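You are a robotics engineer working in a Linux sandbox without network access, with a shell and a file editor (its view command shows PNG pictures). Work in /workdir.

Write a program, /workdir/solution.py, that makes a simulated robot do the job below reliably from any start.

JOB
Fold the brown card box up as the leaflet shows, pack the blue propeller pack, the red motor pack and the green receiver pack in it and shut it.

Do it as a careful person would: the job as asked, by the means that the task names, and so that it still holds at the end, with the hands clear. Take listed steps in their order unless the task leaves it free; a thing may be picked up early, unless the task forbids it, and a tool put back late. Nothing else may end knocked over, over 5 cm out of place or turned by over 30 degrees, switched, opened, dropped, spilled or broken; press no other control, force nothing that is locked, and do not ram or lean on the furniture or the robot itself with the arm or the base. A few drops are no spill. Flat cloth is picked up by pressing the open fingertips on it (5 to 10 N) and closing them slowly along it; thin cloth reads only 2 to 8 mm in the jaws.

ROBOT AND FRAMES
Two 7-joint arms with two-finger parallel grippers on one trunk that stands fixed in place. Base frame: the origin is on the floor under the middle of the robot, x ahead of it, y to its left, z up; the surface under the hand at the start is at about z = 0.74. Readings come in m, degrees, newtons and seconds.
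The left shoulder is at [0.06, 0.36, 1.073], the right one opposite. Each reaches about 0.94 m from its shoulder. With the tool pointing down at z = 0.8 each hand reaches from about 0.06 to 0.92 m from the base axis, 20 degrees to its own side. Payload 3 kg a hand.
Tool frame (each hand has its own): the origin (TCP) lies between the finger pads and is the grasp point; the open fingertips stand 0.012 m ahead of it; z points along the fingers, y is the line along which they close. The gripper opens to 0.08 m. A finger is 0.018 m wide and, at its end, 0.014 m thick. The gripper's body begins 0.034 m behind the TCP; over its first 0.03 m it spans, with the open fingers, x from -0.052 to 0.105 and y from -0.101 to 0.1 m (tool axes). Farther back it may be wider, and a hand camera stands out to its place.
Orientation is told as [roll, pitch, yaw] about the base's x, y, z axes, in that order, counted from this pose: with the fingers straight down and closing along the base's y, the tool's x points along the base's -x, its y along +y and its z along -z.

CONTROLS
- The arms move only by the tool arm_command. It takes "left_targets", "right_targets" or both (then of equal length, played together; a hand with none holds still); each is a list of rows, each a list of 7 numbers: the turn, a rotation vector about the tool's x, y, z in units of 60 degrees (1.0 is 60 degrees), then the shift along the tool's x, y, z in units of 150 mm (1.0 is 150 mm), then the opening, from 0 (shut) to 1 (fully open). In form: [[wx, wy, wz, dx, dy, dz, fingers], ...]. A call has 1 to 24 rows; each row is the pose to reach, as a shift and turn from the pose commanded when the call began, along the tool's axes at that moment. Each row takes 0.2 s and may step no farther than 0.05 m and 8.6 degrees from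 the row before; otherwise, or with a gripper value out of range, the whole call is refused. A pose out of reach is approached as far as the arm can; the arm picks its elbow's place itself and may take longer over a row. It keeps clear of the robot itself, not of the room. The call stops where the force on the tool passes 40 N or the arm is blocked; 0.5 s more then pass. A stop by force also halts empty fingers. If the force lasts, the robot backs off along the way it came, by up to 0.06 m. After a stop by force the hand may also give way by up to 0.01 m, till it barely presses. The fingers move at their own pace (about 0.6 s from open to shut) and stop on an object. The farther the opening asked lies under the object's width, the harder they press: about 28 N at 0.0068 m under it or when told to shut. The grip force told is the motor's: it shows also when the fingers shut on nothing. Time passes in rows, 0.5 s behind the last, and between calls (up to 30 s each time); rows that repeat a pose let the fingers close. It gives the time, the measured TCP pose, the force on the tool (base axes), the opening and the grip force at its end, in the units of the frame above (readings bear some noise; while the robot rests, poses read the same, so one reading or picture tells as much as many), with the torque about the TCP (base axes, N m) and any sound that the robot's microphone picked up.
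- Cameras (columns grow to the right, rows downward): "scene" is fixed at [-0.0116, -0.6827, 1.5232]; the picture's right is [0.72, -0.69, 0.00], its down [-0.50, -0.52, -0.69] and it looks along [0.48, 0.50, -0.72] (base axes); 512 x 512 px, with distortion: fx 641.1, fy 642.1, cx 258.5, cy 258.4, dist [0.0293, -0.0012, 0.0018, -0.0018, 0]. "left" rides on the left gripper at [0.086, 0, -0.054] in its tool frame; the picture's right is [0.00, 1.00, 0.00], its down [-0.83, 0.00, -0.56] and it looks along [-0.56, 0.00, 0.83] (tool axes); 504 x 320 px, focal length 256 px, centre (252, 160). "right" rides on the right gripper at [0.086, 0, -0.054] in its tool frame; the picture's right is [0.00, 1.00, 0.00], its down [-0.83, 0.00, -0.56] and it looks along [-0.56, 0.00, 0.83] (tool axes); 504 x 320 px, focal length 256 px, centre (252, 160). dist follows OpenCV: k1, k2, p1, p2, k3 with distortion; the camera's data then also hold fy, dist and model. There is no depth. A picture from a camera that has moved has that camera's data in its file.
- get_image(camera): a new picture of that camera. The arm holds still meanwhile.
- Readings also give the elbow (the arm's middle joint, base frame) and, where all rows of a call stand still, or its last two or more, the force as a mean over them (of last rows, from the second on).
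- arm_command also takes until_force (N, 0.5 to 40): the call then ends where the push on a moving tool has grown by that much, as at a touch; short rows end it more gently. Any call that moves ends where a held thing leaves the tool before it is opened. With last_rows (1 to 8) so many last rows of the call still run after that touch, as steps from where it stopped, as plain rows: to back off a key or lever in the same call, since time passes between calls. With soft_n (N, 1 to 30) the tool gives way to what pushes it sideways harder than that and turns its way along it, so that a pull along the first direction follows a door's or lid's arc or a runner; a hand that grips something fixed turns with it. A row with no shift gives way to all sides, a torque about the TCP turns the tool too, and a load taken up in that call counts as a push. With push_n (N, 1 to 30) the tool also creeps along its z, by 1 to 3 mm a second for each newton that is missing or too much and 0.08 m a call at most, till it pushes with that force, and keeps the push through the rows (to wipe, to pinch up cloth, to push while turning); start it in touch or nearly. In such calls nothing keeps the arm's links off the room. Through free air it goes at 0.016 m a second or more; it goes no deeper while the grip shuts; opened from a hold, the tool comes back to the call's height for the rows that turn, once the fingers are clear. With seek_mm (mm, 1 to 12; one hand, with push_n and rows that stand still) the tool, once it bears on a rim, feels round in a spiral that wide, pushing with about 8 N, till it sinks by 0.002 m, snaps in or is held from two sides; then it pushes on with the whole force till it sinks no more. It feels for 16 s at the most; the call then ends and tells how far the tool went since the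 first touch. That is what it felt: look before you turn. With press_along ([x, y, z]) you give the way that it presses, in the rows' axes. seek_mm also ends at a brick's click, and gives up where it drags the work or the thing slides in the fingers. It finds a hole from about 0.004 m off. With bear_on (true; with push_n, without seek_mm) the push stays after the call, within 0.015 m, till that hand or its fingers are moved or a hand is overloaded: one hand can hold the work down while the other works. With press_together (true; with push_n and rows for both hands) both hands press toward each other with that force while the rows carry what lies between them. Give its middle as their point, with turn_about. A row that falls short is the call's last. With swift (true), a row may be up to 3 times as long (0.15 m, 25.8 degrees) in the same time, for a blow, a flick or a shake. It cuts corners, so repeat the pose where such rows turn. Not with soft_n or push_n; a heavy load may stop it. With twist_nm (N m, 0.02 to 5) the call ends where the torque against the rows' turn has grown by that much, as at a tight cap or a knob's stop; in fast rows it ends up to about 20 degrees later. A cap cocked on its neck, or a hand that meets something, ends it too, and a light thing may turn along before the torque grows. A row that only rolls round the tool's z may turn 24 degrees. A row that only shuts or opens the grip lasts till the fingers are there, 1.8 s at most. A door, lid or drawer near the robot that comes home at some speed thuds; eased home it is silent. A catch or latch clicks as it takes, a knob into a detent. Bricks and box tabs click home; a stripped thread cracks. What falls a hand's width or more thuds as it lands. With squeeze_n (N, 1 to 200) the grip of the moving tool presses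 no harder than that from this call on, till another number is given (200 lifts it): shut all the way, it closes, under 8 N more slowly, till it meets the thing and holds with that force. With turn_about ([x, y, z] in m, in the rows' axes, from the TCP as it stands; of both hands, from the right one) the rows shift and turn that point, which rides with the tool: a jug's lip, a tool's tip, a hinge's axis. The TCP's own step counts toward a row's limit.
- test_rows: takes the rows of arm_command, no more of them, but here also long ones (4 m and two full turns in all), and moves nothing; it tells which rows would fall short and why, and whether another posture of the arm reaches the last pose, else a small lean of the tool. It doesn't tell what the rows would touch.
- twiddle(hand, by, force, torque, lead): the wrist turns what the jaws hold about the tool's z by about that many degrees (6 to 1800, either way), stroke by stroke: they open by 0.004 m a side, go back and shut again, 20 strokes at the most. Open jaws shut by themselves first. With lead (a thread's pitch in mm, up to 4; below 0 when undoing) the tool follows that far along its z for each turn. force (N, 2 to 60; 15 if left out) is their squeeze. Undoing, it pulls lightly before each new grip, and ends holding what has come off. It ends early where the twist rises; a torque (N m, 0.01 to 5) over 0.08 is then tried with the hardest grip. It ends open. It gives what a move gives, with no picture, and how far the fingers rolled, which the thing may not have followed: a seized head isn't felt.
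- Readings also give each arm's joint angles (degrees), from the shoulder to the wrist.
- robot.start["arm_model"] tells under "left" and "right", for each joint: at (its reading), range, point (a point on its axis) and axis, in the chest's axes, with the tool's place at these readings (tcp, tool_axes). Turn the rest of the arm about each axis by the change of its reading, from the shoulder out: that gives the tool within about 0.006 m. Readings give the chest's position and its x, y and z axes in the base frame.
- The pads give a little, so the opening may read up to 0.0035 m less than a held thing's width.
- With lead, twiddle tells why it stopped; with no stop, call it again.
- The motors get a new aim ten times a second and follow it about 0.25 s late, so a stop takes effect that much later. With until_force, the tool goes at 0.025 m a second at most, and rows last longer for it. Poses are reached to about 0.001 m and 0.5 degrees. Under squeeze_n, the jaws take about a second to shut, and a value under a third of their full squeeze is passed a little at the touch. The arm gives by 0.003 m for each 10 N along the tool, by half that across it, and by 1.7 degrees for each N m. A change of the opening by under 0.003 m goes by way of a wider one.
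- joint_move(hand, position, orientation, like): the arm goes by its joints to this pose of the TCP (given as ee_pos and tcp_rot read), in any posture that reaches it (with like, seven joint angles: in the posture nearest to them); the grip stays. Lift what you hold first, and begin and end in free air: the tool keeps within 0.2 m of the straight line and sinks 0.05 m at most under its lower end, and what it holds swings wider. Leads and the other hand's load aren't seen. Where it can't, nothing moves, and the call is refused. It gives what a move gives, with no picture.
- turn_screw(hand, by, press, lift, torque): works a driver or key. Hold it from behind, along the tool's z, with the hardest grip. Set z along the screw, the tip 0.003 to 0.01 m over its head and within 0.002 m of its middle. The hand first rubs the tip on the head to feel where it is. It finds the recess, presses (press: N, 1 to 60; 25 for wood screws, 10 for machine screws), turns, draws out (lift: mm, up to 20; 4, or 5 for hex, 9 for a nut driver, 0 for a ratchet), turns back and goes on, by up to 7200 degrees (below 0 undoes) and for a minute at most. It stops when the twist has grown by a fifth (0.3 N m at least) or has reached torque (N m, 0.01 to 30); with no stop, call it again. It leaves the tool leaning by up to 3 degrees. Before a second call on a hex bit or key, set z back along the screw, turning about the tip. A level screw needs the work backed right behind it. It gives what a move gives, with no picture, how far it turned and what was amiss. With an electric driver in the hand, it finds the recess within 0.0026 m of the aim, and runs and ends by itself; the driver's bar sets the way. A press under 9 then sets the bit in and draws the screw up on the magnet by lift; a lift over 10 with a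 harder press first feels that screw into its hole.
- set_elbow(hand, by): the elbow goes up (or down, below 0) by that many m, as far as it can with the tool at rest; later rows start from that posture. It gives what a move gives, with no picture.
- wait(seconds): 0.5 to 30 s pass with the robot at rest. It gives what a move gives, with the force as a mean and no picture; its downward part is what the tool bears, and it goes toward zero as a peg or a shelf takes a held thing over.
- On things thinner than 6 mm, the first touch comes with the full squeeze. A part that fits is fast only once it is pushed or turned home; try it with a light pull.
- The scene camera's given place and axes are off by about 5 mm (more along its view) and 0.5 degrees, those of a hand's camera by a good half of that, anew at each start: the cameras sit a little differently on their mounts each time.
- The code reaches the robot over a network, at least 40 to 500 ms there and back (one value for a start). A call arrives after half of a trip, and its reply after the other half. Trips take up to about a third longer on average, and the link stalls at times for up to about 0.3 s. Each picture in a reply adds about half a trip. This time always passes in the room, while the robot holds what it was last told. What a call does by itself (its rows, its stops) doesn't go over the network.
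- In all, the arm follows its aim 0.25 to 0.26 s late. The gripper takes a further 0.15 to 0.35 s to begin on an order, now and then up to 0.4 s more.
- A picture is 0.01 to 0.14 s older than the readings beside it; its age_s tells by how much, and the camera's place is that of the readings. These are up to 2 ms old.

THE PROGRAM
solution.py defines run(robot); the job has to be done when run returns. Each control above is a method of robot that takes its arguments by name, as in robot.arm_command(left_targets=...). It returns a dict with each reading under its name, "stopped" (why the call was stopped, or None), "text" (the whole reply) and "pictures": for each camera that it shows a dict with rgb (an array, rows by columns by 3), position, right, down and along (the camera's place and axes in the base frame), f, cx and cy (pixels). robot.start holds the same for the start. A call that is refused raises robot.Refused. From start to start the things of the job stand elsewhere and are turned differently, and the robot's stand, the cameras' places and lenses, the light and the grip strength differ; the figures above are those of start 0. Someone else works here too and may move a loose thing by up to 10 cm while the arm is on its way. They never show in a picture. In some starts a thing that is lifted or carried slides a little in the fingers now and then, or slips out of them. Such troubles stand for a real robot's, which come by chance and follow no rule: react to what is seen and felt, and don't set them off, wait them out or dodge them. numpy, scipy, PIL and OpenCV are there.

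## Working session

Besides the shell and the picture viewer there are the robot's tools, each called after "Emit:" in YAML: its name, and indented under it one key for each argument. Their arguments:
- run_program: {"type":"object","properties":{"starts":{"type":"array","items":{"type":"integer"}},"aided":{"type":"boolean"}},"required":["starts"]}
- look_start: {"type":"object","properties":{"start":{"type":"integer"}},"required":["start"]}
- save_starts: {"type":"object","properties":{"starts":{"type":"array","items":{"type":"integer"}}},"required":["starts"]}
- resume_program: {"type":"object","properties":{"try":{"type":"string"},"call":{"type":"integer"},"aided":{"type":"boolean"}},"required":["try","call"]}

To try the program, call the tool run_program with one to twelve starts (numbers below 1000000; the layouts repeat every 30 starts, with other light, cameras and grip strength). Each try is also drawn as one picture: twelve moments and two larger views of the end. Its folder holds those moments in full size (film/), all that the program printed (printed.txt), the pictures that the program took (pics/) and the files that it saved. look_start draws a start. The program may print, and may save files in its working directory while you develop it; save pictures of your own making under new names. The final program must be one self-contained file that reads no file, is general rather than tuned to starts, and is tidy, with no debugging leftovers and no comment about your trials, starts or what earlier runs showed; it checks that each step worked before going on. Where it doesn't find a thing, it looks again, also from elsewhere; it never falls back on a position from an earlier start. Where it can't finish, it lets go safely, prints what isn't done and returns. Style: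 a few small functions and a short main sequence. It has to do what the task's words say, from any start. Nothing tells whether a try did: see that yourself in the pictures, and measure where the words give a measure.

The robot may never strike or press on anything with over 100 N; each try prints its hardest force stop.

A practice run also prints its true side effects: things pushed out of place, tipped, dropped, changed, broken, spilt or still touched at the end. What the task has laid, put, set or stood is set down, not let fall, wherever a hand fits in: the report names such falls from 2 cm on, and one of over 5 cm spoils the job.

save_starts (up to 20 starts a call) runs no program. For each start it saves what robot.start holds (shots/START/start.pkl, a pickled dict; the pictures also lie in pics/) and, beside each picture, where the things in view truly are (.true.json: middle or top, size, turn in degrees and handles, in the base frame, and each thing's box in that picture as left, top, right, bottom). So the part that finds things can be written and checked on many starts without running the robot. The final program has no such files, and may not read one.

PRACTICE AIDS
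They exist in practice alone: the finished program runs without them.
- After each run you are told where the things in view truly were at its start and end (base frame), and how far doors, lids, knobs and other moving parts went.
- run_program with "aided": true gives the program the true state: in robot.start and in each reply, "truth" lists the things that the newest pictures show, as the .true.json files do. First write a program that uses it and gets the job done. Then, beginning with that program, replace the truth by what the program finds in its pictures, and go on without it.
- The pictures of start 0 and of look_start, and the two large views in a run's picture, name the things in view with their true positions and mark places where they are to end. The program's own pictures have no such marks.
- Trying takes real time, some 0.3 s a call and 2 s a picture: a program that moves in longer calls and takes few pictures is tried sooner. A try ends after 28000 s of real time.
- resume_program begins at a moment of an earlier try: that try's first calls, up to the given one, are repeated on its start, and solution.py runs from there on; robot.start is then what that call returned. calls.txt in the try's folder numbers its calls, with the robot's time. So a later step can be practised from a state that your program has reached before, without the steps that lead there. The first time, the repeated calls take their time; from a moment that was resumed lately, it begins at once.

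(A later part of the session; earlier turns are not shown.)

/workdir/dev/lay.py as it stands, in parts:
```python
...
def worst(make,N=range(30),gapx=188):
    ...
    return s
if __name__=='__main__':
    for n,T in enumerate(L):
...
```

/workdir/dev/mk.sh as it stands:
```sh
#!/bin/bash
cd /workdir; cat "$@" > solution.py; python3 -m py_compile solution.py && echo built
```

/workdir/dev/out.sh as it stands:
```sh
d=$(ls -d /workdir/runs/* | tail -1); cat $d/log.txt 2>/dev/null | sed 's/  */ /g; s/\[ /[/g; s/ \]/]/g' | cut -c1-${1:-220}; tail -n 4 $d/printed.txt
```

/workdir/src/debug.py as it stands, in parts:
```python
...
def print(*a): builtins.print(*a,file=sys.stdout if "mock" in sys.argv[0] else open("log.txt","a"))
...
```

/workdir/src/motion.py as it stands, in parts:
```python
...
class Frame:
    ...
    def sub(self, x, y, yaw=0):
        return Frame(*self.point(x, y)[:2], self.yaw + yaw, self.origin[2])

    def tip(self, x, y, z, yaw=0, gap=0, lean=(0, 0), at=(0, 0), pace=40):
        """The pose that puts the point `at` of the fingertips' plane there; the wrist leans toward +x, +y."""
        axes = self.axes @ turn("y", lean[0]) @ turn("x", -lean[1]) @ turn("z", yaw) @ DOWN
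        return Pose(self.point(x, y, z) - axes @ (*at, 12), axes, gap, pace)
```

```bash
cd /workdir; bash dev/out.sh 200 | sed -E 's/ (lfe|rfe|fw|wt|iw|ls|rs)=[0-9]+//g'
```

```text
[1] true_box:417 look left rbe=93 lbe=93
[2] true_box:417 look right rbe=93 lbe=93
frame [420.4 -39.6 740.] 0.3
[3] fold_wings:339 L[-128.7 -152.3 89.5] g0.0/23 F[0 0 1] b[0 0 0]-0 rbe=93 lbe=93 
[4] crack:197 L[-126.5 -245.4 8.7] g0.0/23 F[0 0 0] R[129.3 -225.8 8.1] g0.3/26 F[0 0 -1] b[0 0 0]-0 rbe=93 lbe=93 
[5] crack:199 L[-118.9 -247.6 3.6] g0.0/24 F[-10 -1 1] R[117.8 -226.5 5.3] g0.3/26 F[9 0 0] b[-1 0 0]1 rbe=93 lbe=93 
[6] crack:204 L[-118.2 -248. 3.8] g0.0/24 F[-16 0 2] R[117.8 -227.8 6.4] g0.3/27 F[16 1 0] b[0 -1 0]-0 t1 llw=1 rbe=93 lbe=93 
[7] crack:204 L[-118. -248.2 3.9] g0.0/24 F[-23 1 4] R[116.7 -228.2 8.3] g0.3/26 F[23 0 1] b[0 -2 0]-0 llw=4 rbe=93 lbe=93 
[8] crack:204 L[-118.1 -248.3 3.9] g0.0/24 F[-24 0 4] R[115.9 -227.9 8.8] g0.3/27 F[26 0 2] b[-1 -1 0]-0 llw=7 rbe=93 lbe=93 
[9] crack:204 L[-118.1 -248.4 3.9] g0.0/23 F[-25 0 4] R[115.5 -227.8 8.9] g0.3/27 F[27 1 1] b[-1 -1 0]-0 llw=7 rbe=93 lbe=93 
[10] crack:205 L[-97.4 -246.7 32.8] g0.0/24 F[0 0 -1] R[98.2 -225.6 32.] g0.3/26 F[1 0 0] b[6 2 0]3 rbe=93 lbe=93 rlw=1 
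[11] crack:206 L[-127.2 -247. 13.5] g0.0/24 F[0 -1 0] R[128.7 -225.9 13.3] g0.3/26 F[-1 0 0] b[6 2 0]3 rbe=93 lbe=93 rlw=1 
[12] crack_pair:212 L[-126.1 -246.6 89.4] g0.0/24 F[1 0 0] R[127.7 -228. 89.8] g0.3/26 F[1 0 -1] b[6 2 0]3 rbe=93 lbe=93 rlw=1 
[13] fold_wings:341 L[-0.8 -59.6 93.3] g79.7/0 F[0 0 0] R[80.3 -268.4 90.3] g50.3/0 F[0 0 0] b[6 2 0]3 rbe=93 lbe=93 
[14] true_box:417 look left rbe=93 lbe=93 rlw=1
[15] true_box:417 look right rbe=93 lbe=93
frame [425.8 -37.6 740.] 2.7
[16] hold:163 L[-0.2 -82.1 50.2] g79.0/0 F[-1 0 19] b[0 0 0]0 rbe=92 lbe=92 
[17] hold:164 L[-0.1 -82.2 50.] g78.4/0 F[-2 2 25] b[0 0 0]0 rbe=92 lbe=91 
[18] crease:224 lF[-3 3 28] R[90.7 -254.5 10.9] g50.3/0 F[0 1 0] b[0 0 0]0 rbe=91 lbe=91 
[19] crease:226 lF[-2 1 27] R[41.1 -255.2 35.9] g50.3/0 F[0 0 0] b[0 0 0]0 rbe=91 lbe=90 rlw=1 
[20] crease:226 lF[-2 1 26] R[12.4 -254.6 13.7] g50.3/0 F[0 0 0] b[0 0 0]0 rbe=91 lbe=90 rlw=1 
[21] crease:227 lF[-1 0 25] R[54.6 -254.1 72.9] g50.3/0 F[0 0 0] b[0 0 0]0 rbe=91 lbe=90 rlw=1 
[22] hold:163 lF[1 1 25] R[-0.4 -329.6 6.] g70.7/0 F[-8 5 29] b[0 0 0]0 rbe=90 lbe=90 rlw=1 
[23] hold:164 lF[1 1 25] R[-0.4 -329.6 6.] g70.7/1 F[-5 5 25] b[0 0 0]0 rbe=90 lbe=90 rlw=1 
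[24] fold_wings:347 L[-89. -159.8 88.5] g49.7/0 F[0 0 0] rF[-6 5 27] b[0 0 0]0 rbe=94 lbe=93 rlw=1 
[25] crease:224 L[-90.2 -215.3 7.5] g49.7/0 F[0 0 0] rF[-5 5 27] b[0 0 0]0 rbe=94 lbe=93 rlw=1 
[26] crease:226 L[-41.2 -214.2 36.] g49.7/0 F[0 -1 0] rF[-5 4 25] b[0 0 0]0 rbe=94 lbe=93 rlw=1 
[27] crease:226 L[-12.4 -215. 12.6] g49.7/0 F[0 0 0] rF[-5 4 26] b[0 0 0]0 rbe=94 lbe=93 rlw=1 
[28] crease:227 L[-55.1 -214.4 72.8] g49.7/0 F[1 0 -1] rF[-5 5 26] b[0 0 0]0 rbe=94 lbe=93 rlw=1 
[29] true_box:417 look right rbe=94 lbe=93 rlw=1
[30] true_box:417 look left rbe=94 lbe=93 rlw=1
frame [426.2 -38.4 740.] 2.8
[31] raise_back:359 L[-41.6 -98.9 100.2] g79.8/0 F[0 0 0] rF[-5 2 26] b[0 0 0]0 rbe=94 lbe=93 rlw=1 
[32] hold:163 L[0.9 73.9 57.1] g79.4/0 F[-2 0 26] rF[-4 3 25] b[0 0 -1]0 rbe=94 lbe=93 rlw=1 
[33] hold:164 L[1. 73.7 56.6] g79.4/0 F[-2 0 27] rF[-3 3 25] b[0 0 -1]0 rbe=94 lbe=93 rlw=1 
[34] raise_back:361 lF[-2 0 27] R[-1.1 -328.8 90.6] g70.3/0 F[0 1 -1] b[0 0 -1]0 rbe=94 lbe=93 rlw=1 
[35] crack:197 lF[-2 1 26] R[24.6 -360. 8.6] g38.6/0 F[0 0 -1] b[0 0 -1]0 rbe=94 lbe=93 rlw=1 
[36] crack:199 lF[-2 0 27] R[24. -351.7 3.9] g0.0/14 F[-1 -3 -1] b[0 0 -1]0 rbe=94 lbe=93 rlw=1 
[37] crack:204 lF[-2 2 26] R[24.9 -351.2 3.7] g0.0/13 F[-1 -9 2] b[0 0 -1]0 rbe=94 lbe=93 rlw=1 
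[38] crack:205 lF[-3 2 27] R[24.1 -332.2 36.4] g0.0/13 F[1 0 0] b[1 0 -1]0 rbe=93 lbe=93 rlw=1 
[39] crack:206 lF[-2 2 28] R[24. -361.3 13.3] g0.0/14 F[0 0 0] b[1 0 -1]0 rbe=93 lbe=93 rlw=1 
[40] raise_back:363 lF[-2 2 26] R[24.9 -304.4 30.8] g0.0/13 F[0 1 0] b[1 0 -1]0 rbe=93 lbe=93 rlw=1 
[41] raise_back:364 lF[-2 1 27] R[26.1 -315.7 10.9] g0.0/14 F[0 0 0] b[1 0 -1]0 rbe=93 lbe=93 rlw=1 
[42] raise_back:366 lF[-2 2 27] R[24.2 -297.7 60.5] g0.0/14 F[0 0 0] b[1 0 -1]0 rbe=93 lbe=93 rlw=1 
[43] raise_back:366 lF[-1 2 26] R[24.2 -234.5 139.8] g0.0/14 F[0 0 0] b[1 0 -1]0 rbe=93 lbe=93 rlw=1 
[44] raise_back:366 lF[-2 2 27] R[26.3 -81.5 190.4] g0.0/13 F[0 0 0] b[1 0 -1]0 rbe=93 lbe=93 rlw=1 
[45] raise_back:367 lF[-1 1 27] R[26.6 -301.1 166.1] g0.0/12 F[0 -1 0] b[1 0 -1]0 rbe=93 lbe=93 rlw=1 
[46] run:443 look left rbe=93 lbe=93
[47] run:443 look right rbe=93 lbe=93
[48] run:443 look scene rbe=93 lbe=93 rlw=1
```

```bash
cd /workdir/dev; cat > s2.py <<'E'
from lay import *
from multiprocessing import Pool
N=[1,3,7,10,11,15,19,21,23,27]
def F(b,y,x,z,lx,o,xh,lh):
    b=b.sub(0,y); return dict(left=b.tip(-xh,o,6,0,80,(-lh,0)),right=b.tip(x,-o,z,0,0,(lx,0)))
def Nr(b,y,x,z,lx,o,xh,lh):
    b=b.sub(0,y); return dict(left=b.tip(-x,o,z,0,0,(-lx,0)),right=b.tip(xh,-o,6,0,80,(lh,0)))
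def f(a): return a[0].__name__,a[1:],worst(lambda b:a[0](b,*a[1:]),N)
if __name__=='__main__':
    V=[(G,-136,x,z,lx,o,48,lh) for G,lh in((F,22),(Nr,22),(Nr,30)) for o in(15,) for x,z,lx in((118,1,0),(116,13,4),(101,36,12))]+[(G,0,x,z,lx,20,48,22) for G in(F,Nr) for x,z,lx in((130,1,0),(110,42,12))]
    with Pool(2) as p:
        for a in p.map(f,V): print(*a)
E
export OMP_NUM_THREADS=1; time python3 s2.py
```

```text
F (-136, 118, 1, 0, 15, 48, 22)  jl 12@15 leaf 52@1 jr 23@10 arms 31@23:l6-l6
F (-136, 116, 13, 4, 15, 48, 22)  jl 12@15 leaf 54@1 jr 24@10 arms 47@3:plug-cam
F (-136, 101, 36, 12, 15, 48, 22)  jl 12@15 leaf 66@1 jr 26@10 arms 47@1:plug-cam
Nr (-136, 118, 1, 0, 15, 48, 22)  jl 13@1 leaf 81@1 jr 25@10 arms 43@1:plug-cam
Nr (-136, 116, 13, 4, 15, 48, 22)  jl 15@1 leaf 81@1 jr 25@10 arms 46@1:plug-cam
Nr (-136, 101, 36, 12, 15, 48, 22)  jl 16@15 leaf 81@1 jr 25@10 arms 47@1:plug-cam
Nr (-136, 118, 1, 0, 15, 48, 30)  jl 13@1 leaf 69@1 jr 31@10 arms 56@1:plug-cam
Nr (-136, 116, 13, 4, 15, 48, 30)  jl 15@1 leaf 69@1 jr 31@10 arms 60@1:plug-cam
Nr (-136, 101, 36, 12, 15, 48, 30)  jl 16@15 leaf 69@1 jr 31@10 arms 58@1:plug-cam
F (0, 130, 1, 0, 20, 48, 22)  jl -3@11 leaf 42@1 jr 28@10 arms 35@11:l6-l5
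F (0, 110, 42, 12, 20, 48, 22)  jl -3@11 leaf 61@1 jr 31@10 arms 60@1:plug-cam
Nr (0, 130, 1, 0, 20, 48, 22)  jl 31@11 leaf 81@1 jr 28@10 arms 44@21:l7-l5
Nr (0, 110, 42, 12, 20, 48, 22)  jl 18@23 leaf 81@1 jr 28@10 arms 60@1:plug-cam
real	0m3.618s
user	0m5.989s
sys	0m0.161s
```

```bash
cd /workdir; ls; cat mk.sh; cat src/motion.py
```

```text
__pycache__
dev
mk.sh
parts.py
pics
runs
shots
solution.py
src
start0
#!/bin/bash
cd /workdir/src; cat motion.py fold.py debug.py "$@" > ../solution.py; python3 -m py_compile ../solution.py && echo built
"""Fold a card mailer box, pack three packs in it and shut it.

Lengths are in mm and angles in degrees.  The box's own frame has its origin on the table under the
middle of the base, x across the box (away from the robot), y toward the front wall and z up.
"""
import re
from collections import namedtuple

import cv2
import numpy as np
from scipy.spatial.transform import Rotation

HANDS = ("left", "right")
DOWN = np.diag([-1.0, 1.0, -1.0])
TABLE, CLEAR = 740.0, 90.0
Pose = namedtuple("Pose", "place axes gap pace", defaults=[40.0])


class Trouble(Exception):
    """A step did not come out as it should."""


def vec(*values):
    return np.array(values, float)


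def turn(axis, angle):
    return Rotation.from_euler(axis, angle, degrees=True).as_matrix()


def polar(radius, angle):
    return radius * vec(np.cos(np.radians(angle)), np.sin(np.radians(angle)))


# ---------------------------------------------------------------- arms

class Arms:
    """Moves the hands through poses given in the base frame."""

    def __init__(self, robot):
        self.robot, self.reading, self.clicks = robot, robot.start, 0
        self.aim = {hand: self.pose(hand) for hand in HANDS}

    def pose(self, hand):
        r = self.reading
        return Pose(1000 * vec(*r[hand + "_ee_pos"]), turn("xyz", r[hand + "_tcp_rot"]) @ DOWN,
                    float(np.clip(1000 * r[hand + "_gripper_width"], 0, 80)))

    def force(self, hand):
        return vec(*self.reading.get(hand + "_mean force", self.reading[hand + "_ft_force"]))

    def look(self, camera):
        return self.robot.get_image(camera=camera)["pictures"][camera]

    def between(self, hand, poses):
        last, path = self.aim[hand], []
        for pose in poses:
            spin = Rotation.from_matrix(last.axes.T @ pose.axes).as_rotvec()
            count = max(1, np.linalg.norm(pose.place - last.place) / pose.pace, np.degrees(np.linalg.norm(spin)) / 8)
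            for part in np.linspace(0, 1, int(np.ceil(count - 1e-6)) + 1)[1:]:
                path.append(Pose(last.place + part * (pose.place - last.place),
                                 last.axes @ Rotation.from_rotvec(part * spin).as_matrix(), pose.gap))
            last = pose
        return path

    def row(self, hand, pose):
        start = self.aim[hand]
        spin = np.degrees(Rotation.from_matrix(start.axes.T @ pose.axes).as_rotvec())
        return [*(spin / 60).tolist(), *(start.axes.T @ (pose.place - start.place) / 150).tolist(), pose.gap / 80]

    def play(self, paths, limits):
        """Sends one call of rows and tells why it was stopped, if it was."""
        rows = {hand + "_targets": [self.row(hand, pose) for pose in path] for hand, path in paths.items()}
        self.reading = self.robot.arm_command(**rows, **limits)
        self.aim.update({hand: path[-1] for hand, path in paths.items()})
        self.clicks += self.reading["text"].count("click")
        why = self.reading["stopped"] or ("out of reach" if "out of reach" in self.reading["text"] else None)
        for hand in HANDS:
            pose, aim = self.pose(hand), self.aim[hand]
            astray = np.linalg.norm(self.force(hand)) < 1.8 and np.linalg.norm(pose.place - aim.place) > 1.8
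            if why or astray:
                self.aim[hand] = pose._replace(gap=aim.gap)
        return why

    def move(self, rest=0, **paths_and_limits):
        """Plays left=[poses] and right=[poses], each at its pace in mm a row, and tells why it was stopped, if it was."""
        limits = {k: v for k, v in paths_and_limits.items() if k not in HANDS}
        paths = {h: self.between(h, p) for h, p in paths_and_limits.items() if h in HANDS}
        count = max(map(len, paths.values())) + rest
        paths = {h: p + [p[-1]] * (count - len(p)) for h, p in paths.items()}
        for first in range(0, count, 24):
            idle = {h: [self.aim[h]._replace(pace=3)] for h in HANDS}
            why = self.play({h: p[first:first + 24] for h, p in paths.items()}, limits)
            if why and "held thing left" in why:
                reached = first + int(re.search(r"\d+", why)[0]) - 1
                return self.move(**{**idle, **{h: p[reached:] for h, p in paths.items()}}, **limits)
            if why:
                return why
        return None

    def both(self, **paths_and_options):
        why = self.move(**paths_and_options)
        if why:
            raise Trouble(f"a move was stopped: {why}")

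    def go(self, hand, *poses, **options):
        self.both(**{hand: poses}, **options)

    def shifted(self, hand, shift=(0, 0, 0), gap=None, pace=40):
        aim = self.aim[hand]
        return Pose(aim.place + shift, aim.axes, aim.gap if gap is None else gap, pace)

    def above(self, hand, height=CLEAR):
        """The pose straight over the present one with the fingertips at least that high."""
        return self.shifted(hand, (0, 0, max(0, TABLE + height + 12 - self.aim[hand].place[2])))


class Frame:
    """A place and a turn on the table, in which poses of the fingertips are told."""

    def __init__(self, x, y, yaw, z=TABLE):
        self.origin, self.yaw, self.axes = vec(x, y, z), yaw, turn("z", yaw)

    def point(self, x, y, z=0.0):
        return self.origin + self.axes @ (x, y, z)

    def local(self, point):
        return self.axes.T @ (point - self.origin)

    def sub(self, x, y, yaw=0):
        return Frame(*self.point(x, y)[:2], self.yaw + yaw, self.origin[2])

    def tip(self, x, y, z, yaw=0, gap=0, lean=(0, 0), at=(0, 0), pace=40):
        """The pose that puts the point `at` of the fingertips' plane there; the wrist leans toward +x, +y."""
        axes = self.axes @ turn("y", lean[0]) @ turn("x", -lean[1]) @ turn("z", yaw) @ DOWN
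        return Pose(self.point(x, y, z) - axes @ (*at, 12), axes, gap, pace)
```

```bash
cd /workdir; cat src/fold.py; cat src/debug.py; cat src/t1.py; cat src/t2.py
```

```text
# ---------------------------------------------------------------- folding

CARD, WALL, SIDE_X, WALL_Y, EAR_Y = 3.0, 51.0, 71.5, 86.5, 83.3
INNER_Y, INNER, LID_Y, WING_X, WING, FLAP_Y, FLAP = 144.4, 49.6, 137.5, 67.2, 43.3, 300.4, 42.6
ACROSS = {"left": -90, "right": 90}
AWAY = {"left": 1, "right": -1}
SHOULDER = {"left": (60, 360), "right": (60, -360)}
FINGER, GIVE = 46.0, 0.37


def descent(at, z, force):
    """Poses that come down on something at height z and press on it; `at` makes a pose of a height and a pace."""
    return [at(CLEAR, 40), at(z + 25, 40), at(z + 4, 11), at(z - 1, 1), at(z - GIVE * force, 2)]


def let_go(arms, hand):
    return [arms.shifted(hand, (0, 0, 10), pace=5), arms.above(hand)]


def hold(arms, box, hand, y, z=CARD, gap=80, force=28, lean=22):
    """Presses the box down, with the fingertips at height z and the wrist leaning away from the other hand."""
    def at(height, pace):
        return box.tip(0, y, height + 0.15 * lean, ACROSS[hand], gap, (0, lean * AWAY[hand]), pace=pace)

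    arms.go(hand, *let_go(arms, hand), *descent(at, z, force - 4), rest=2)
    arms.go(hand, arms.shifted(hand, (0, 0, GIVE * np.clip(arms.force(hand)[2] - force, -10, 10))), rest=2)


def push_blank(arms, box, goal):
    """Pushes the flat blank toward `goal` by its edges, with one finger at each end."""
    front, back = (np.sign(goal.local(box.point(0, y))[0]) for y in (158, -325))
    spots = [(69, -325)] if back > 0 else [(-69, -325), (-130, -105)]
    spots = {"left": (front * (SIDE_X + 9), 158),
             "right": max(spots, key=lambda spot: np.linalg.norm(box.point(*spot)[:2] - SHOULDER["right"]))}
    down, along = {}, {}
    for hand, (x, y) in spots.items():
        lean = (25 * (hand == "right" and back < 0), 0)
        low = 1.5 + 0.155 * lean[0]
        down[hand] = [arms.above(hand)] + [box.tip(x + 9 * np.sign(x), y + 5 * AWAY[hand], low + z, lean=lean, pace=pace)
                                           for z, pace in ((50, 40), (18, 40), (4, 8), (0, 2))]
        along[hand] = [goal.tip(x, y, low, lean=lean, pace=8)]
    arms.both(**down)
    arms.both(**along)


def crack(arms, length, angle, force, **edges):
    """Starts folds: a corner of the shut fingers pushes each free edge toward its crease and lifts it by friction.

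    `edges` gives for each hand the hinge, the hand's yaw to it and its lean along it.
    """
    def finger(hand, x, z, pace=40):
        hinge, yaw, lean = edges[hand]
        corner = polar(1, yaw)[0] * vec(9, 11 * np.sign(lean))
        return hinge.tip(x, 0, z + 1.2, yaw, 0, (min(10, z / 3), lean), corner, pace)

    def each(*steps):
        arms.both(**{hand: [finger(hand, *step) for step in steps] for hand in edges}, rest=1)

    each((length + 8, CLEAR), (length + 8, 20), (length + 8, 5, 8))
    depth = force / 4
    each((length + 8, 0, 1.3), (length - depth, 0, 1.5))
    while (felt := np.mean([arms.force(hand) @ edges[hand][0].axes[:, 0] for hand in edges])) < force:
        depth += np.clip((force + 1.5 - felt) / 2.8, 0.7, 4)
        if depth > 10 + force / 2:
            raise Trouble("the card's edge was not felt")
        each((length - depth, 0, 1.3))
    each(*[polar(length, tilt) - (depth - np.interp(tilt, (12, 45), (0, felt / 3.5 - 1)), 0) for tilt in np.linspace(3, angle, 14)])
    each(*[polar(length, tilt) - (0, 2) for tilt in np.linspace(angle, 15, 7)], (length + 8, 10, 5))


def crack_pair(arms, box, x, y, length):
    """Starts two opposite folds at once, so that each hand backs the other."""
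    crack(arms, length, 45, 25, right=(box.sub(x, y), 0, -12), left=(box.sub(-x, y, 180), 180, -12))
    arms.both(**{hand: [arms.above(hand)] for hand in HANDS})


def crease(arms, box, hand, side, hinge, y, length, angle, lean=0):
    """Folds a started panel at one side over to `angle` with a finger's pad, and lets it spring back."""
    def pad(x, z, pace=40):
        return box.tip(side * (hinge + x - 25), y, z + 0.15 * lean, ACROSS[hand], 50, (0, lean * AWAY[hand]), pace=pace)

    def pushing(tilt, pace=8):
        along = polar(length - 1.2, tilt) - (0, 10.8) if tilt < 90 else polar(length - 12, tilt)
        return pad(*along + polar(CARD / 2, tilt - 90) + (0, CARD / 2), pace)

    arms.go(hand, arms.above(hand, 70), pad(length + 5, 70), pad(length + 5, 26), pad(length + 5, 7, 8))
    for part in np.array_split(np.arange(angle, 16, -8)[::-1], 2):
        arms.go(hand, *[pushing(tilt) for tilt in part], rest=1)
    arms.go(hand, pad(12, length - 8, 12), pad(12, 70))


def fold_sides(arms, box):
    crack_pair(arms, box, SIDE_X, 0, WALL)
    arms.both(left=[box.tip(-60, 130, CLEAR, -45, 50), box.tip(0, 110, CLEAR, ACROSS["left"], 50)],
              right=[box.tip(80, -120, CLEAR, 45, 80)])
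    box = true_box(arms, "left", "right")
    hold(arms, box, "right", -155)
    for side in (1, -1):
        crease(arms, box, "left", side, SIDE_X, 20, WALL, 130)


def fold_ear(arms, box, hand, side, end):
    """Sweeps one ear round and then pinches it toward its side wall, so that it comes to rest square."""
    def jaws(x, y, gap, z=35, pace=40):
        return box.tip(side * x, end * y, z, ACROSS[hand], gap, (0, 10 * AWAY[hand]), pace=pace)

    def behind(angle, z=35):
        hinge, radius = np.interp(angle, (110, 130), (78, SIDE_X)), np.interp(angle, (25, 70), (48, 40))
        along, facing = polar(1, 90 + angle), polar(1, angle)
        x, y = (hinge, EAR_Y) + radius * along + (CARD / 2 + np.abs(facing) @ (7, 9)) * facing
        gap = np.interp(angle, (35, 88, 108, 128, 145, 165), (0, 60, 60, 46, 33, 20))
        return jaws(x + 7 + gap / 2, y, gap, z)

    start = [arms.above(hand, 80), jaws(117, 131, 0, 80), jaws(117, 131, 0, pace=20), jaws(97, 131, 0, pace=10)]
    arms.go(hand, *start, *map(behind, (5, 20, 35, *np.linspace(41, 88, 9))), rest=2)
    arms.go(hand, *map(behind, np.linspace(94, 160, 12)), *[jaws(68, 47, gap) for gap in (20, 20, 15)], rest=2)
    arms.go(hand, *map(behind, np.linspace(155, 85, 8)), behind(85), behind(85, z=85))


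def fold_ears(arms, box):
    for side in (-1, 1):
        fold_ear(arms, box, "left", side, 1)
    near = box.origin[0] < 450
    if near:
        hold(arms, box, "right", -240)
        fold_ear(arms, box, "left", -1, -1)
    arms.go("left", arms.above("left"), box.tip(0, 177, CLEAR, ACROSS["left"], 80, (0, 20)))
    hold(arms, box, "left", 177)
    for side in (1, -1)[:2 - int(near)]:
        fold_ear(arms, box, "right", side, -1)


def raise_front(arms, box):
    """Stands the front wall up by its far edge and lets it spring back."""
    def finger(y, z, lean=0, pace=8):
        return box.tip(0, y, z, ACROSS["left"], 0, (0, lean), (-9, 0), pace)

    def around(radius, angle, lower=0):
        return finger(*(WALL_Y, CARD / 2 - lower) + polar(radius, angle), np.interp(angle, (25, 55, 116), (0, 15, 28)), 16)

    arms.both(left=let_go(arms, "left"), right=[arms.above("right", 110)])
    hold(arms, box, "right", -35, lean=8)
    crack(arms, INNER, 54, 9, left=(box.sub(-8, INNER_Y, 90), 180, 8))
    arms.go("left", finger(199, 7), finger(187, 10), *[around(np.interp(a, (15, 25, 40), (102, 98, 97)), a, 12) for a in range(17, 56, 3)], rest=1)
    arms.go("left", *[around(86, a) for a in range(54, 117, 5)], rest=1)
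    arms.go("left", *[around(90, a) for a in (100, 85, 70, 55)], finger(170, 70, 15, 16), finger(175, CLEAR, 0, 16))


def stand_sides(arms, box):
    """Holds both side walls upright: the right fingertips press the back ears down and draw them inward."""
    def tips(z, gap, pace=4):
        return box.tip(0, -81, z, ACROSS["right"], gap, (0, -12), pace=pace)

    arms.go("right", *let_go(arms, "right"), tips(100, 80, 40), tips(72, 80, 12))
    arms.go("right", *map(tips, np.linspace(65, 43, 14), np.linspace(80, 26, 14)), rest=3)


def lock_front(arms, box):
    """Rolls the front wall over the ears and presses its tabs home."""
    def jaws(inner, outer, z):
        return box.tip(0, (inner + outer) / 2, z, 0, outer - inner, pace=8)

    def leading(y, z):
        return jaws(y + 14, y + 74, z)

    arms.go("left", leading(165, CLEAR)._replace(pace=40))
    stand_sides(arms, box)
    arms.go("left", leading(143, 80), *[leading(*(WALL_Y, 1.5) + polar(107 - a / 5, a)) for a in range(55, 91, 7)], rest=1)
    arms.go("left", *[leading(*p) for p in ((75, 90), (62, 89), (50, 87), (40, 83), (31, 76), (26, 68), (25, 61), (25, 56))], rest=1)
    for steps in (((41.5, 95, 48), (45, 93, 41), (50, 91, 35), (54, 90, 28), (54, 90, 20), (54, 90, 13)),
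                  ((59, 90, 13), (64, 90, 13), (69, 90, 13), (74, 90, 13), (78, 89, 13), (83, 83, 13))):
        arms.go("left", *[jaws(*step) for step in steps for _ in range(2)], rest=2)
    arms.clicks = 0
    for squeeze, z in ((8, 1), (200, 1), (8, -1), (200, -1), (4, -1)):
        if arms.clicks < 2:
            arms.go("left", jaws(83, 83, z)._replace(pace=1.5), rest=3, squeeze_n=squeeze)
    arms.go("left", jaws(69, 97, 8), rest=3, squeeze_n=200)
    arms.both(left=[jaws(69, 97, CLEAR)._replace(pace=30)], right=let_go(arms, "right"))
    if arms.clicks < 2:
        raise Trouble("the front wall's tabs did not click home")


def slide(arms, box, goal):
    """Draws the tray to `goal` by its front wall."""
    def grip(frame, z, gap, pace=40):
        return frame.tip(0, 83, z, 0, gap, pace=pace)

    arms.both(left=[arms.above("left"), grip(box, CLEAR, 36), grip(box, 30, 36, 15), grip(box, 30, 0)],
              right=[arms.above("right"), goal.tip(90, -270, CLEAR, 45, 0, (0, -13)), goal.tip(128, -248, CLEAR, 0, 0, (0, -13))], squeeze_n=15)
    arms.go("left", grip(goal, 30, 0, 12), rest=2)
    arms.go("left", grip(goal, 30, 36), squeeze_n=200)
    arms.go("left", grip(goal, CLEAR, 36))
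    return goal


def hold_front(arms, box, force):
    hold(arms, box, "left", 76, z=54, force=force, lean=20)


def fold_wings(arms, box):
    arms.both(left=[box.tip(-110, 0, CLEAR), box.tip(-128, -150, CLEAR, lean=(0, 13))])
    crack_pair(arms, box, WING_X, -236, WING)
    arms.both(left=[box.tip(-80, -100, CLEAR, -45, 50, (0, 15)), box.tip(0, -60, CLEAR, ACROSS["left"], 80, (0, 20))],
              right=[box.tip(100, -270, CLEAR, 20, 50, (0, -15)), box.tip(80, -270, CLEAR, ACROSS["right"], 50, (0, -15))])
    box = true_box(arms, "left", "right")
    hold(arms, box, "left", -81, z=49, lean=18)
    crease(arms, box, "right", 1, WING_X, -255, WING, 167, 15)
    hold(arms, box, "right", -330, gap=70)
    arms.go("left", *let_go(arms, "left"), box.tip(-90, -160, CLEAR, ACROSS["left"], 50, (0, 17)))
    crease(arms, box, "left", -1, WING_X, -215, WING, 167, 17)


def raise_back(arms, box):
    """Creases the flap and then stands the back wall up by the lid's far end."""
    def finger(y, z, lean=0, pace=8):
        return box.tip(25, -y, z, ACROSS["right"], 0, (0, -lean), (-9, 0), pace)

    def around(radius, angle, pace=20):
        return finger(*(WALL_Y, CARD / 2) + polar(radius, angle), 20, pace)

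    arms.go("left", arms.above("left"), box.tip(-40, -100, CLEAR + 10, ACROSS["left"], 80, (0, 17)))
    hold_front(arms, box, 28)
    arms.go("right", *let_go(arms, "right"))
    crack(arms, FLAP, 54, 9, right=(box.sub(35, -FLAP_Y, -90), 180, 8))
    arms.go("right", *[finger(FLAP_Y + y, z) for y, z in ((FLAP + 5, 8), (36, 12), (28, 20), (15, 28), (-5, 30))], rest=1)
    arms.go("right", finger(FLAP_Y + 30, 20), finger(FLAP_Y + 30, 14, 15), finger(FLAP_Y + 6, 14, 20), rest=1)
    for angles in (range(5, 20, 3), range(20, 50, 5), range(50, 95, 4)):
        arms.go("right", *[around(np.interp(a, (5, 30, 60), (219, 203, 192)), a) for a in angles], rest=1)
    arms.go("right", *[around(np.interp(a, (45, 90), (215, 192)), a, 30) for a in range(85, 39, -9)], finger(290, 170, 10, 30), rest=1)

# ================= practice layer
import sys,builtins
def print(*a): builtins.print(*a,file=sys.stdout if "mock" in sys.argv[0] else open("log.txt","a"))
np.set_printoptions(precision=1,suppress=True,linewidth=220)
class Spy:
    def __init__(s,robot):
        s.r=robot; s.Refused=robot.Refused; s.start=robot.start; s.truth={}; s.n=0; s.box=None; s.last=robot.start; s.quiet=False; s.take(robot.start)
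    def take(s,rep):
        if 'left_ee_pos' in rep: s.last=rep
        t=rep.get('truth')
        if t:
            if isinstance(t,dict): t=t.get('things',t)
            s.fresh={x['name'].replace('brown card box ','') for x in t}
            for x in t: s.truth[x['name'].replace('brown card box ','')]=x
        return rep
    def __getattr__(s,name):
        f=getattr(s.r,name)
        def call(**kw):
            rep=s.take(f(**kw)); s.n+=1
            if not s.quiet: s.show(name,kw,rep)
            return rep
        return call
    def ang(s): return ' '.join(''.join(w[0] for w in k.split())+'=%.0f'%v['now'] for k,v in s.truth.items() if 'now' in v and abs(v['now'])>0.9 and k in s.fresh and 'switch' not in k) if s.truth else ''
    def show(s,name,kw,rep):
        fr=sys._getframe(2)
        while fr.f_code.co_name in('move','go','look','both','each','play'): fr=fr.f_back
        B=s.box or Frame(0,0,0); r=s.last; o=f"[{s.n}] {fr.f_code.co_name}:{fr.f_lineno}"
        open('joints.txt','a').write(repr((s.n,r['left_joint angles'],r['right_joint angles'],'meet the other' in rep['text'],'leant' in rep['text']))+'\n')
        if name=='get_image': print(o,'look',kw['camera'],s.ang()); return
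        for h in HANDS:
            R=turn('xyz',r[h+'_tcp_rot'])@DOWN; p=1000*vec(*r[h+'_ee_pos'])+12*R[:,2]; f=B.axes.T@vec(*r.get(h+'_mean force',r[h+'_ft_force']))
            if h+'_targets' in kw or kw.get('hand')==h: o+=f" {h[0].upper()}{B.local(p)} g{1000*r[h+'_gripper_width']:.1f}/{r[h+'_gripper_force']:.0f} F{np.round(f).astype(int)}"
            elif np.linalg.norm(f)>2.5: o+=f" {h[0]}F{np.round(f).astype(int)}"
        if 'brown card box' in s.truth:
            t=s.truth['brown card box']; o+=f" b{np.round(B.local(1000*vec(*t['centre']))-(0,0,1.5)).astype(int)}{(t['yaw']-B.yaw)%360-180:.0f}"+(f" t{t['tilt']}" if t['tilt'] else '')
        extra=[l for l in rep['text'].split('\n') if not l.startswith(('left_','right_','chest','clock','left joints','right joints'))]
        print(o,s.ang(),[e[:160] for e in extra if e] or '')
    def frame(s):
        t=s.truth['brown card box']; a=t['yaw']+180
        M={'brown card box':(0,0),'left side':(71.5,0),'right side':(-71.5,0),'front wall':(0,86.6),'back wall':(0,-86.6)}
        if abs(s.truth.get('back wall',{'now':9})['now'])<3: M['lid']=(0,-137.5)
        if abs(s.truth.get('front wall',{'now':9})['now'])<3: M['wall top']=(0,137.5)
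        k=[n for n in M if n in s.fresh]
        A=np.array([complex(*M[n]) for n in k]); B=1000*np.array([complex(*s.truth[n].get('pivot',s.truth[n]['centre'])[:2]) for n in k])
        if len(k)>=4: a=np.degrees(np.angle(np.sum((B-B.mean())*np.conj(A-A.mean()))))
        c=B.mean()-A.mean()*np.exp(1j*np.radians(a))
        s.box=Frame(c.real,c.imag,(a+180)%360-180); print('frame',s.box.origin,round(s.box.yaw,1)); return s.box
def true_box(arms,*cams):
    for c in cams: arms.look(c)
    return arms.robot.frame()
def true_packs(spy):
    out=[]
    for n,(l,w) in (('blue propeller pack',(84,34)),('red motor pack',(44,40)),('green receiver pack',(58,34))):
        if n in spy.truth:
            p=spy.truth[n]; f=Frame(*1000*vec(*p['centre'][:2]),p['yaw']); out+=[f.point(i*l/2,j*w/2) for i in(-1,0,1) for j in(-1,0,1)]
    return np.array(out)
def true_goal(spy,box,gapx=188):
    foot=1000*spy.truth['box leaflet']['centre'][0]-96.5
    C=true_packs(spy); C=C[np.abs(C[:,0]-(foot-gapx))<110]
    return Frame(foot-gapx,min(box.origin[1],C[:,1].min()-232),0)
def survey(arms,box):
    arms.both(left=[arms.above('left'),box.tip(60,130,170,0,80,(10,0))],right=[arms.above('right'),box.tip(60,-200,170,0,80,(10,0))])
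def place(arms):
    spy=arms.robot; box=spy.frame(); goal=true_goal(spy,box); print('goal',goal.origin)
    for k in range(4):
        survey(arms,box); box=true_box(arms,'right','left')
        if max(abs(goal.local(box.point(0,y))[0]) for y in(158,-325))<7 and goal.local(box.origin)[1]<8: break
        push_blank(arms,box,goal); box=goal
    return box
def run(robot):
    arms=Arms(Spy(robot))
    box=place(arms)
    fold_sides(arms,box)
    arms.look('right'); arms.look('scene')
    arms.go('left',arms.above('left')); box=true_box(arms,'left')
    fold_ears(arms,box)
    arms.look('left'); arms.look('scene')
def dry(arms):
    box=arms.box; goal=true_goal(arms,box)
    survey(arms,box); push_blank(arms,box,goal); box=goal; survey(arms,box)
    fold_sides(arms,box); fold_ears(arms,box)
def run(robot):
    arms=Arms(Spy(robot))
    box = true_box(arms, "left", "right")
    fold_wings(arms,box); box = true_box(arms, "right","left")
    raise_back(arms,box)
    arms.look('left'); arms.look('right'); arms.look('scene')
def dry(arms):
    box=true_goal(arms,arms.box); survey(arms,box); arms.log.clear()
    global true_box; true_box=lambda *a: box
    fold_sides(arms,box)
    arms.both(left=[box.tip(0,83,90)],right=[box.tip(0,-81,90,90,26,(0,-12))])
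    box=slide(arms,box,Frame(box.origin[0],box.origin[1]+100,0)); arms.box=box
    fold_wings(arms,box); raise_back(arms,box)
```

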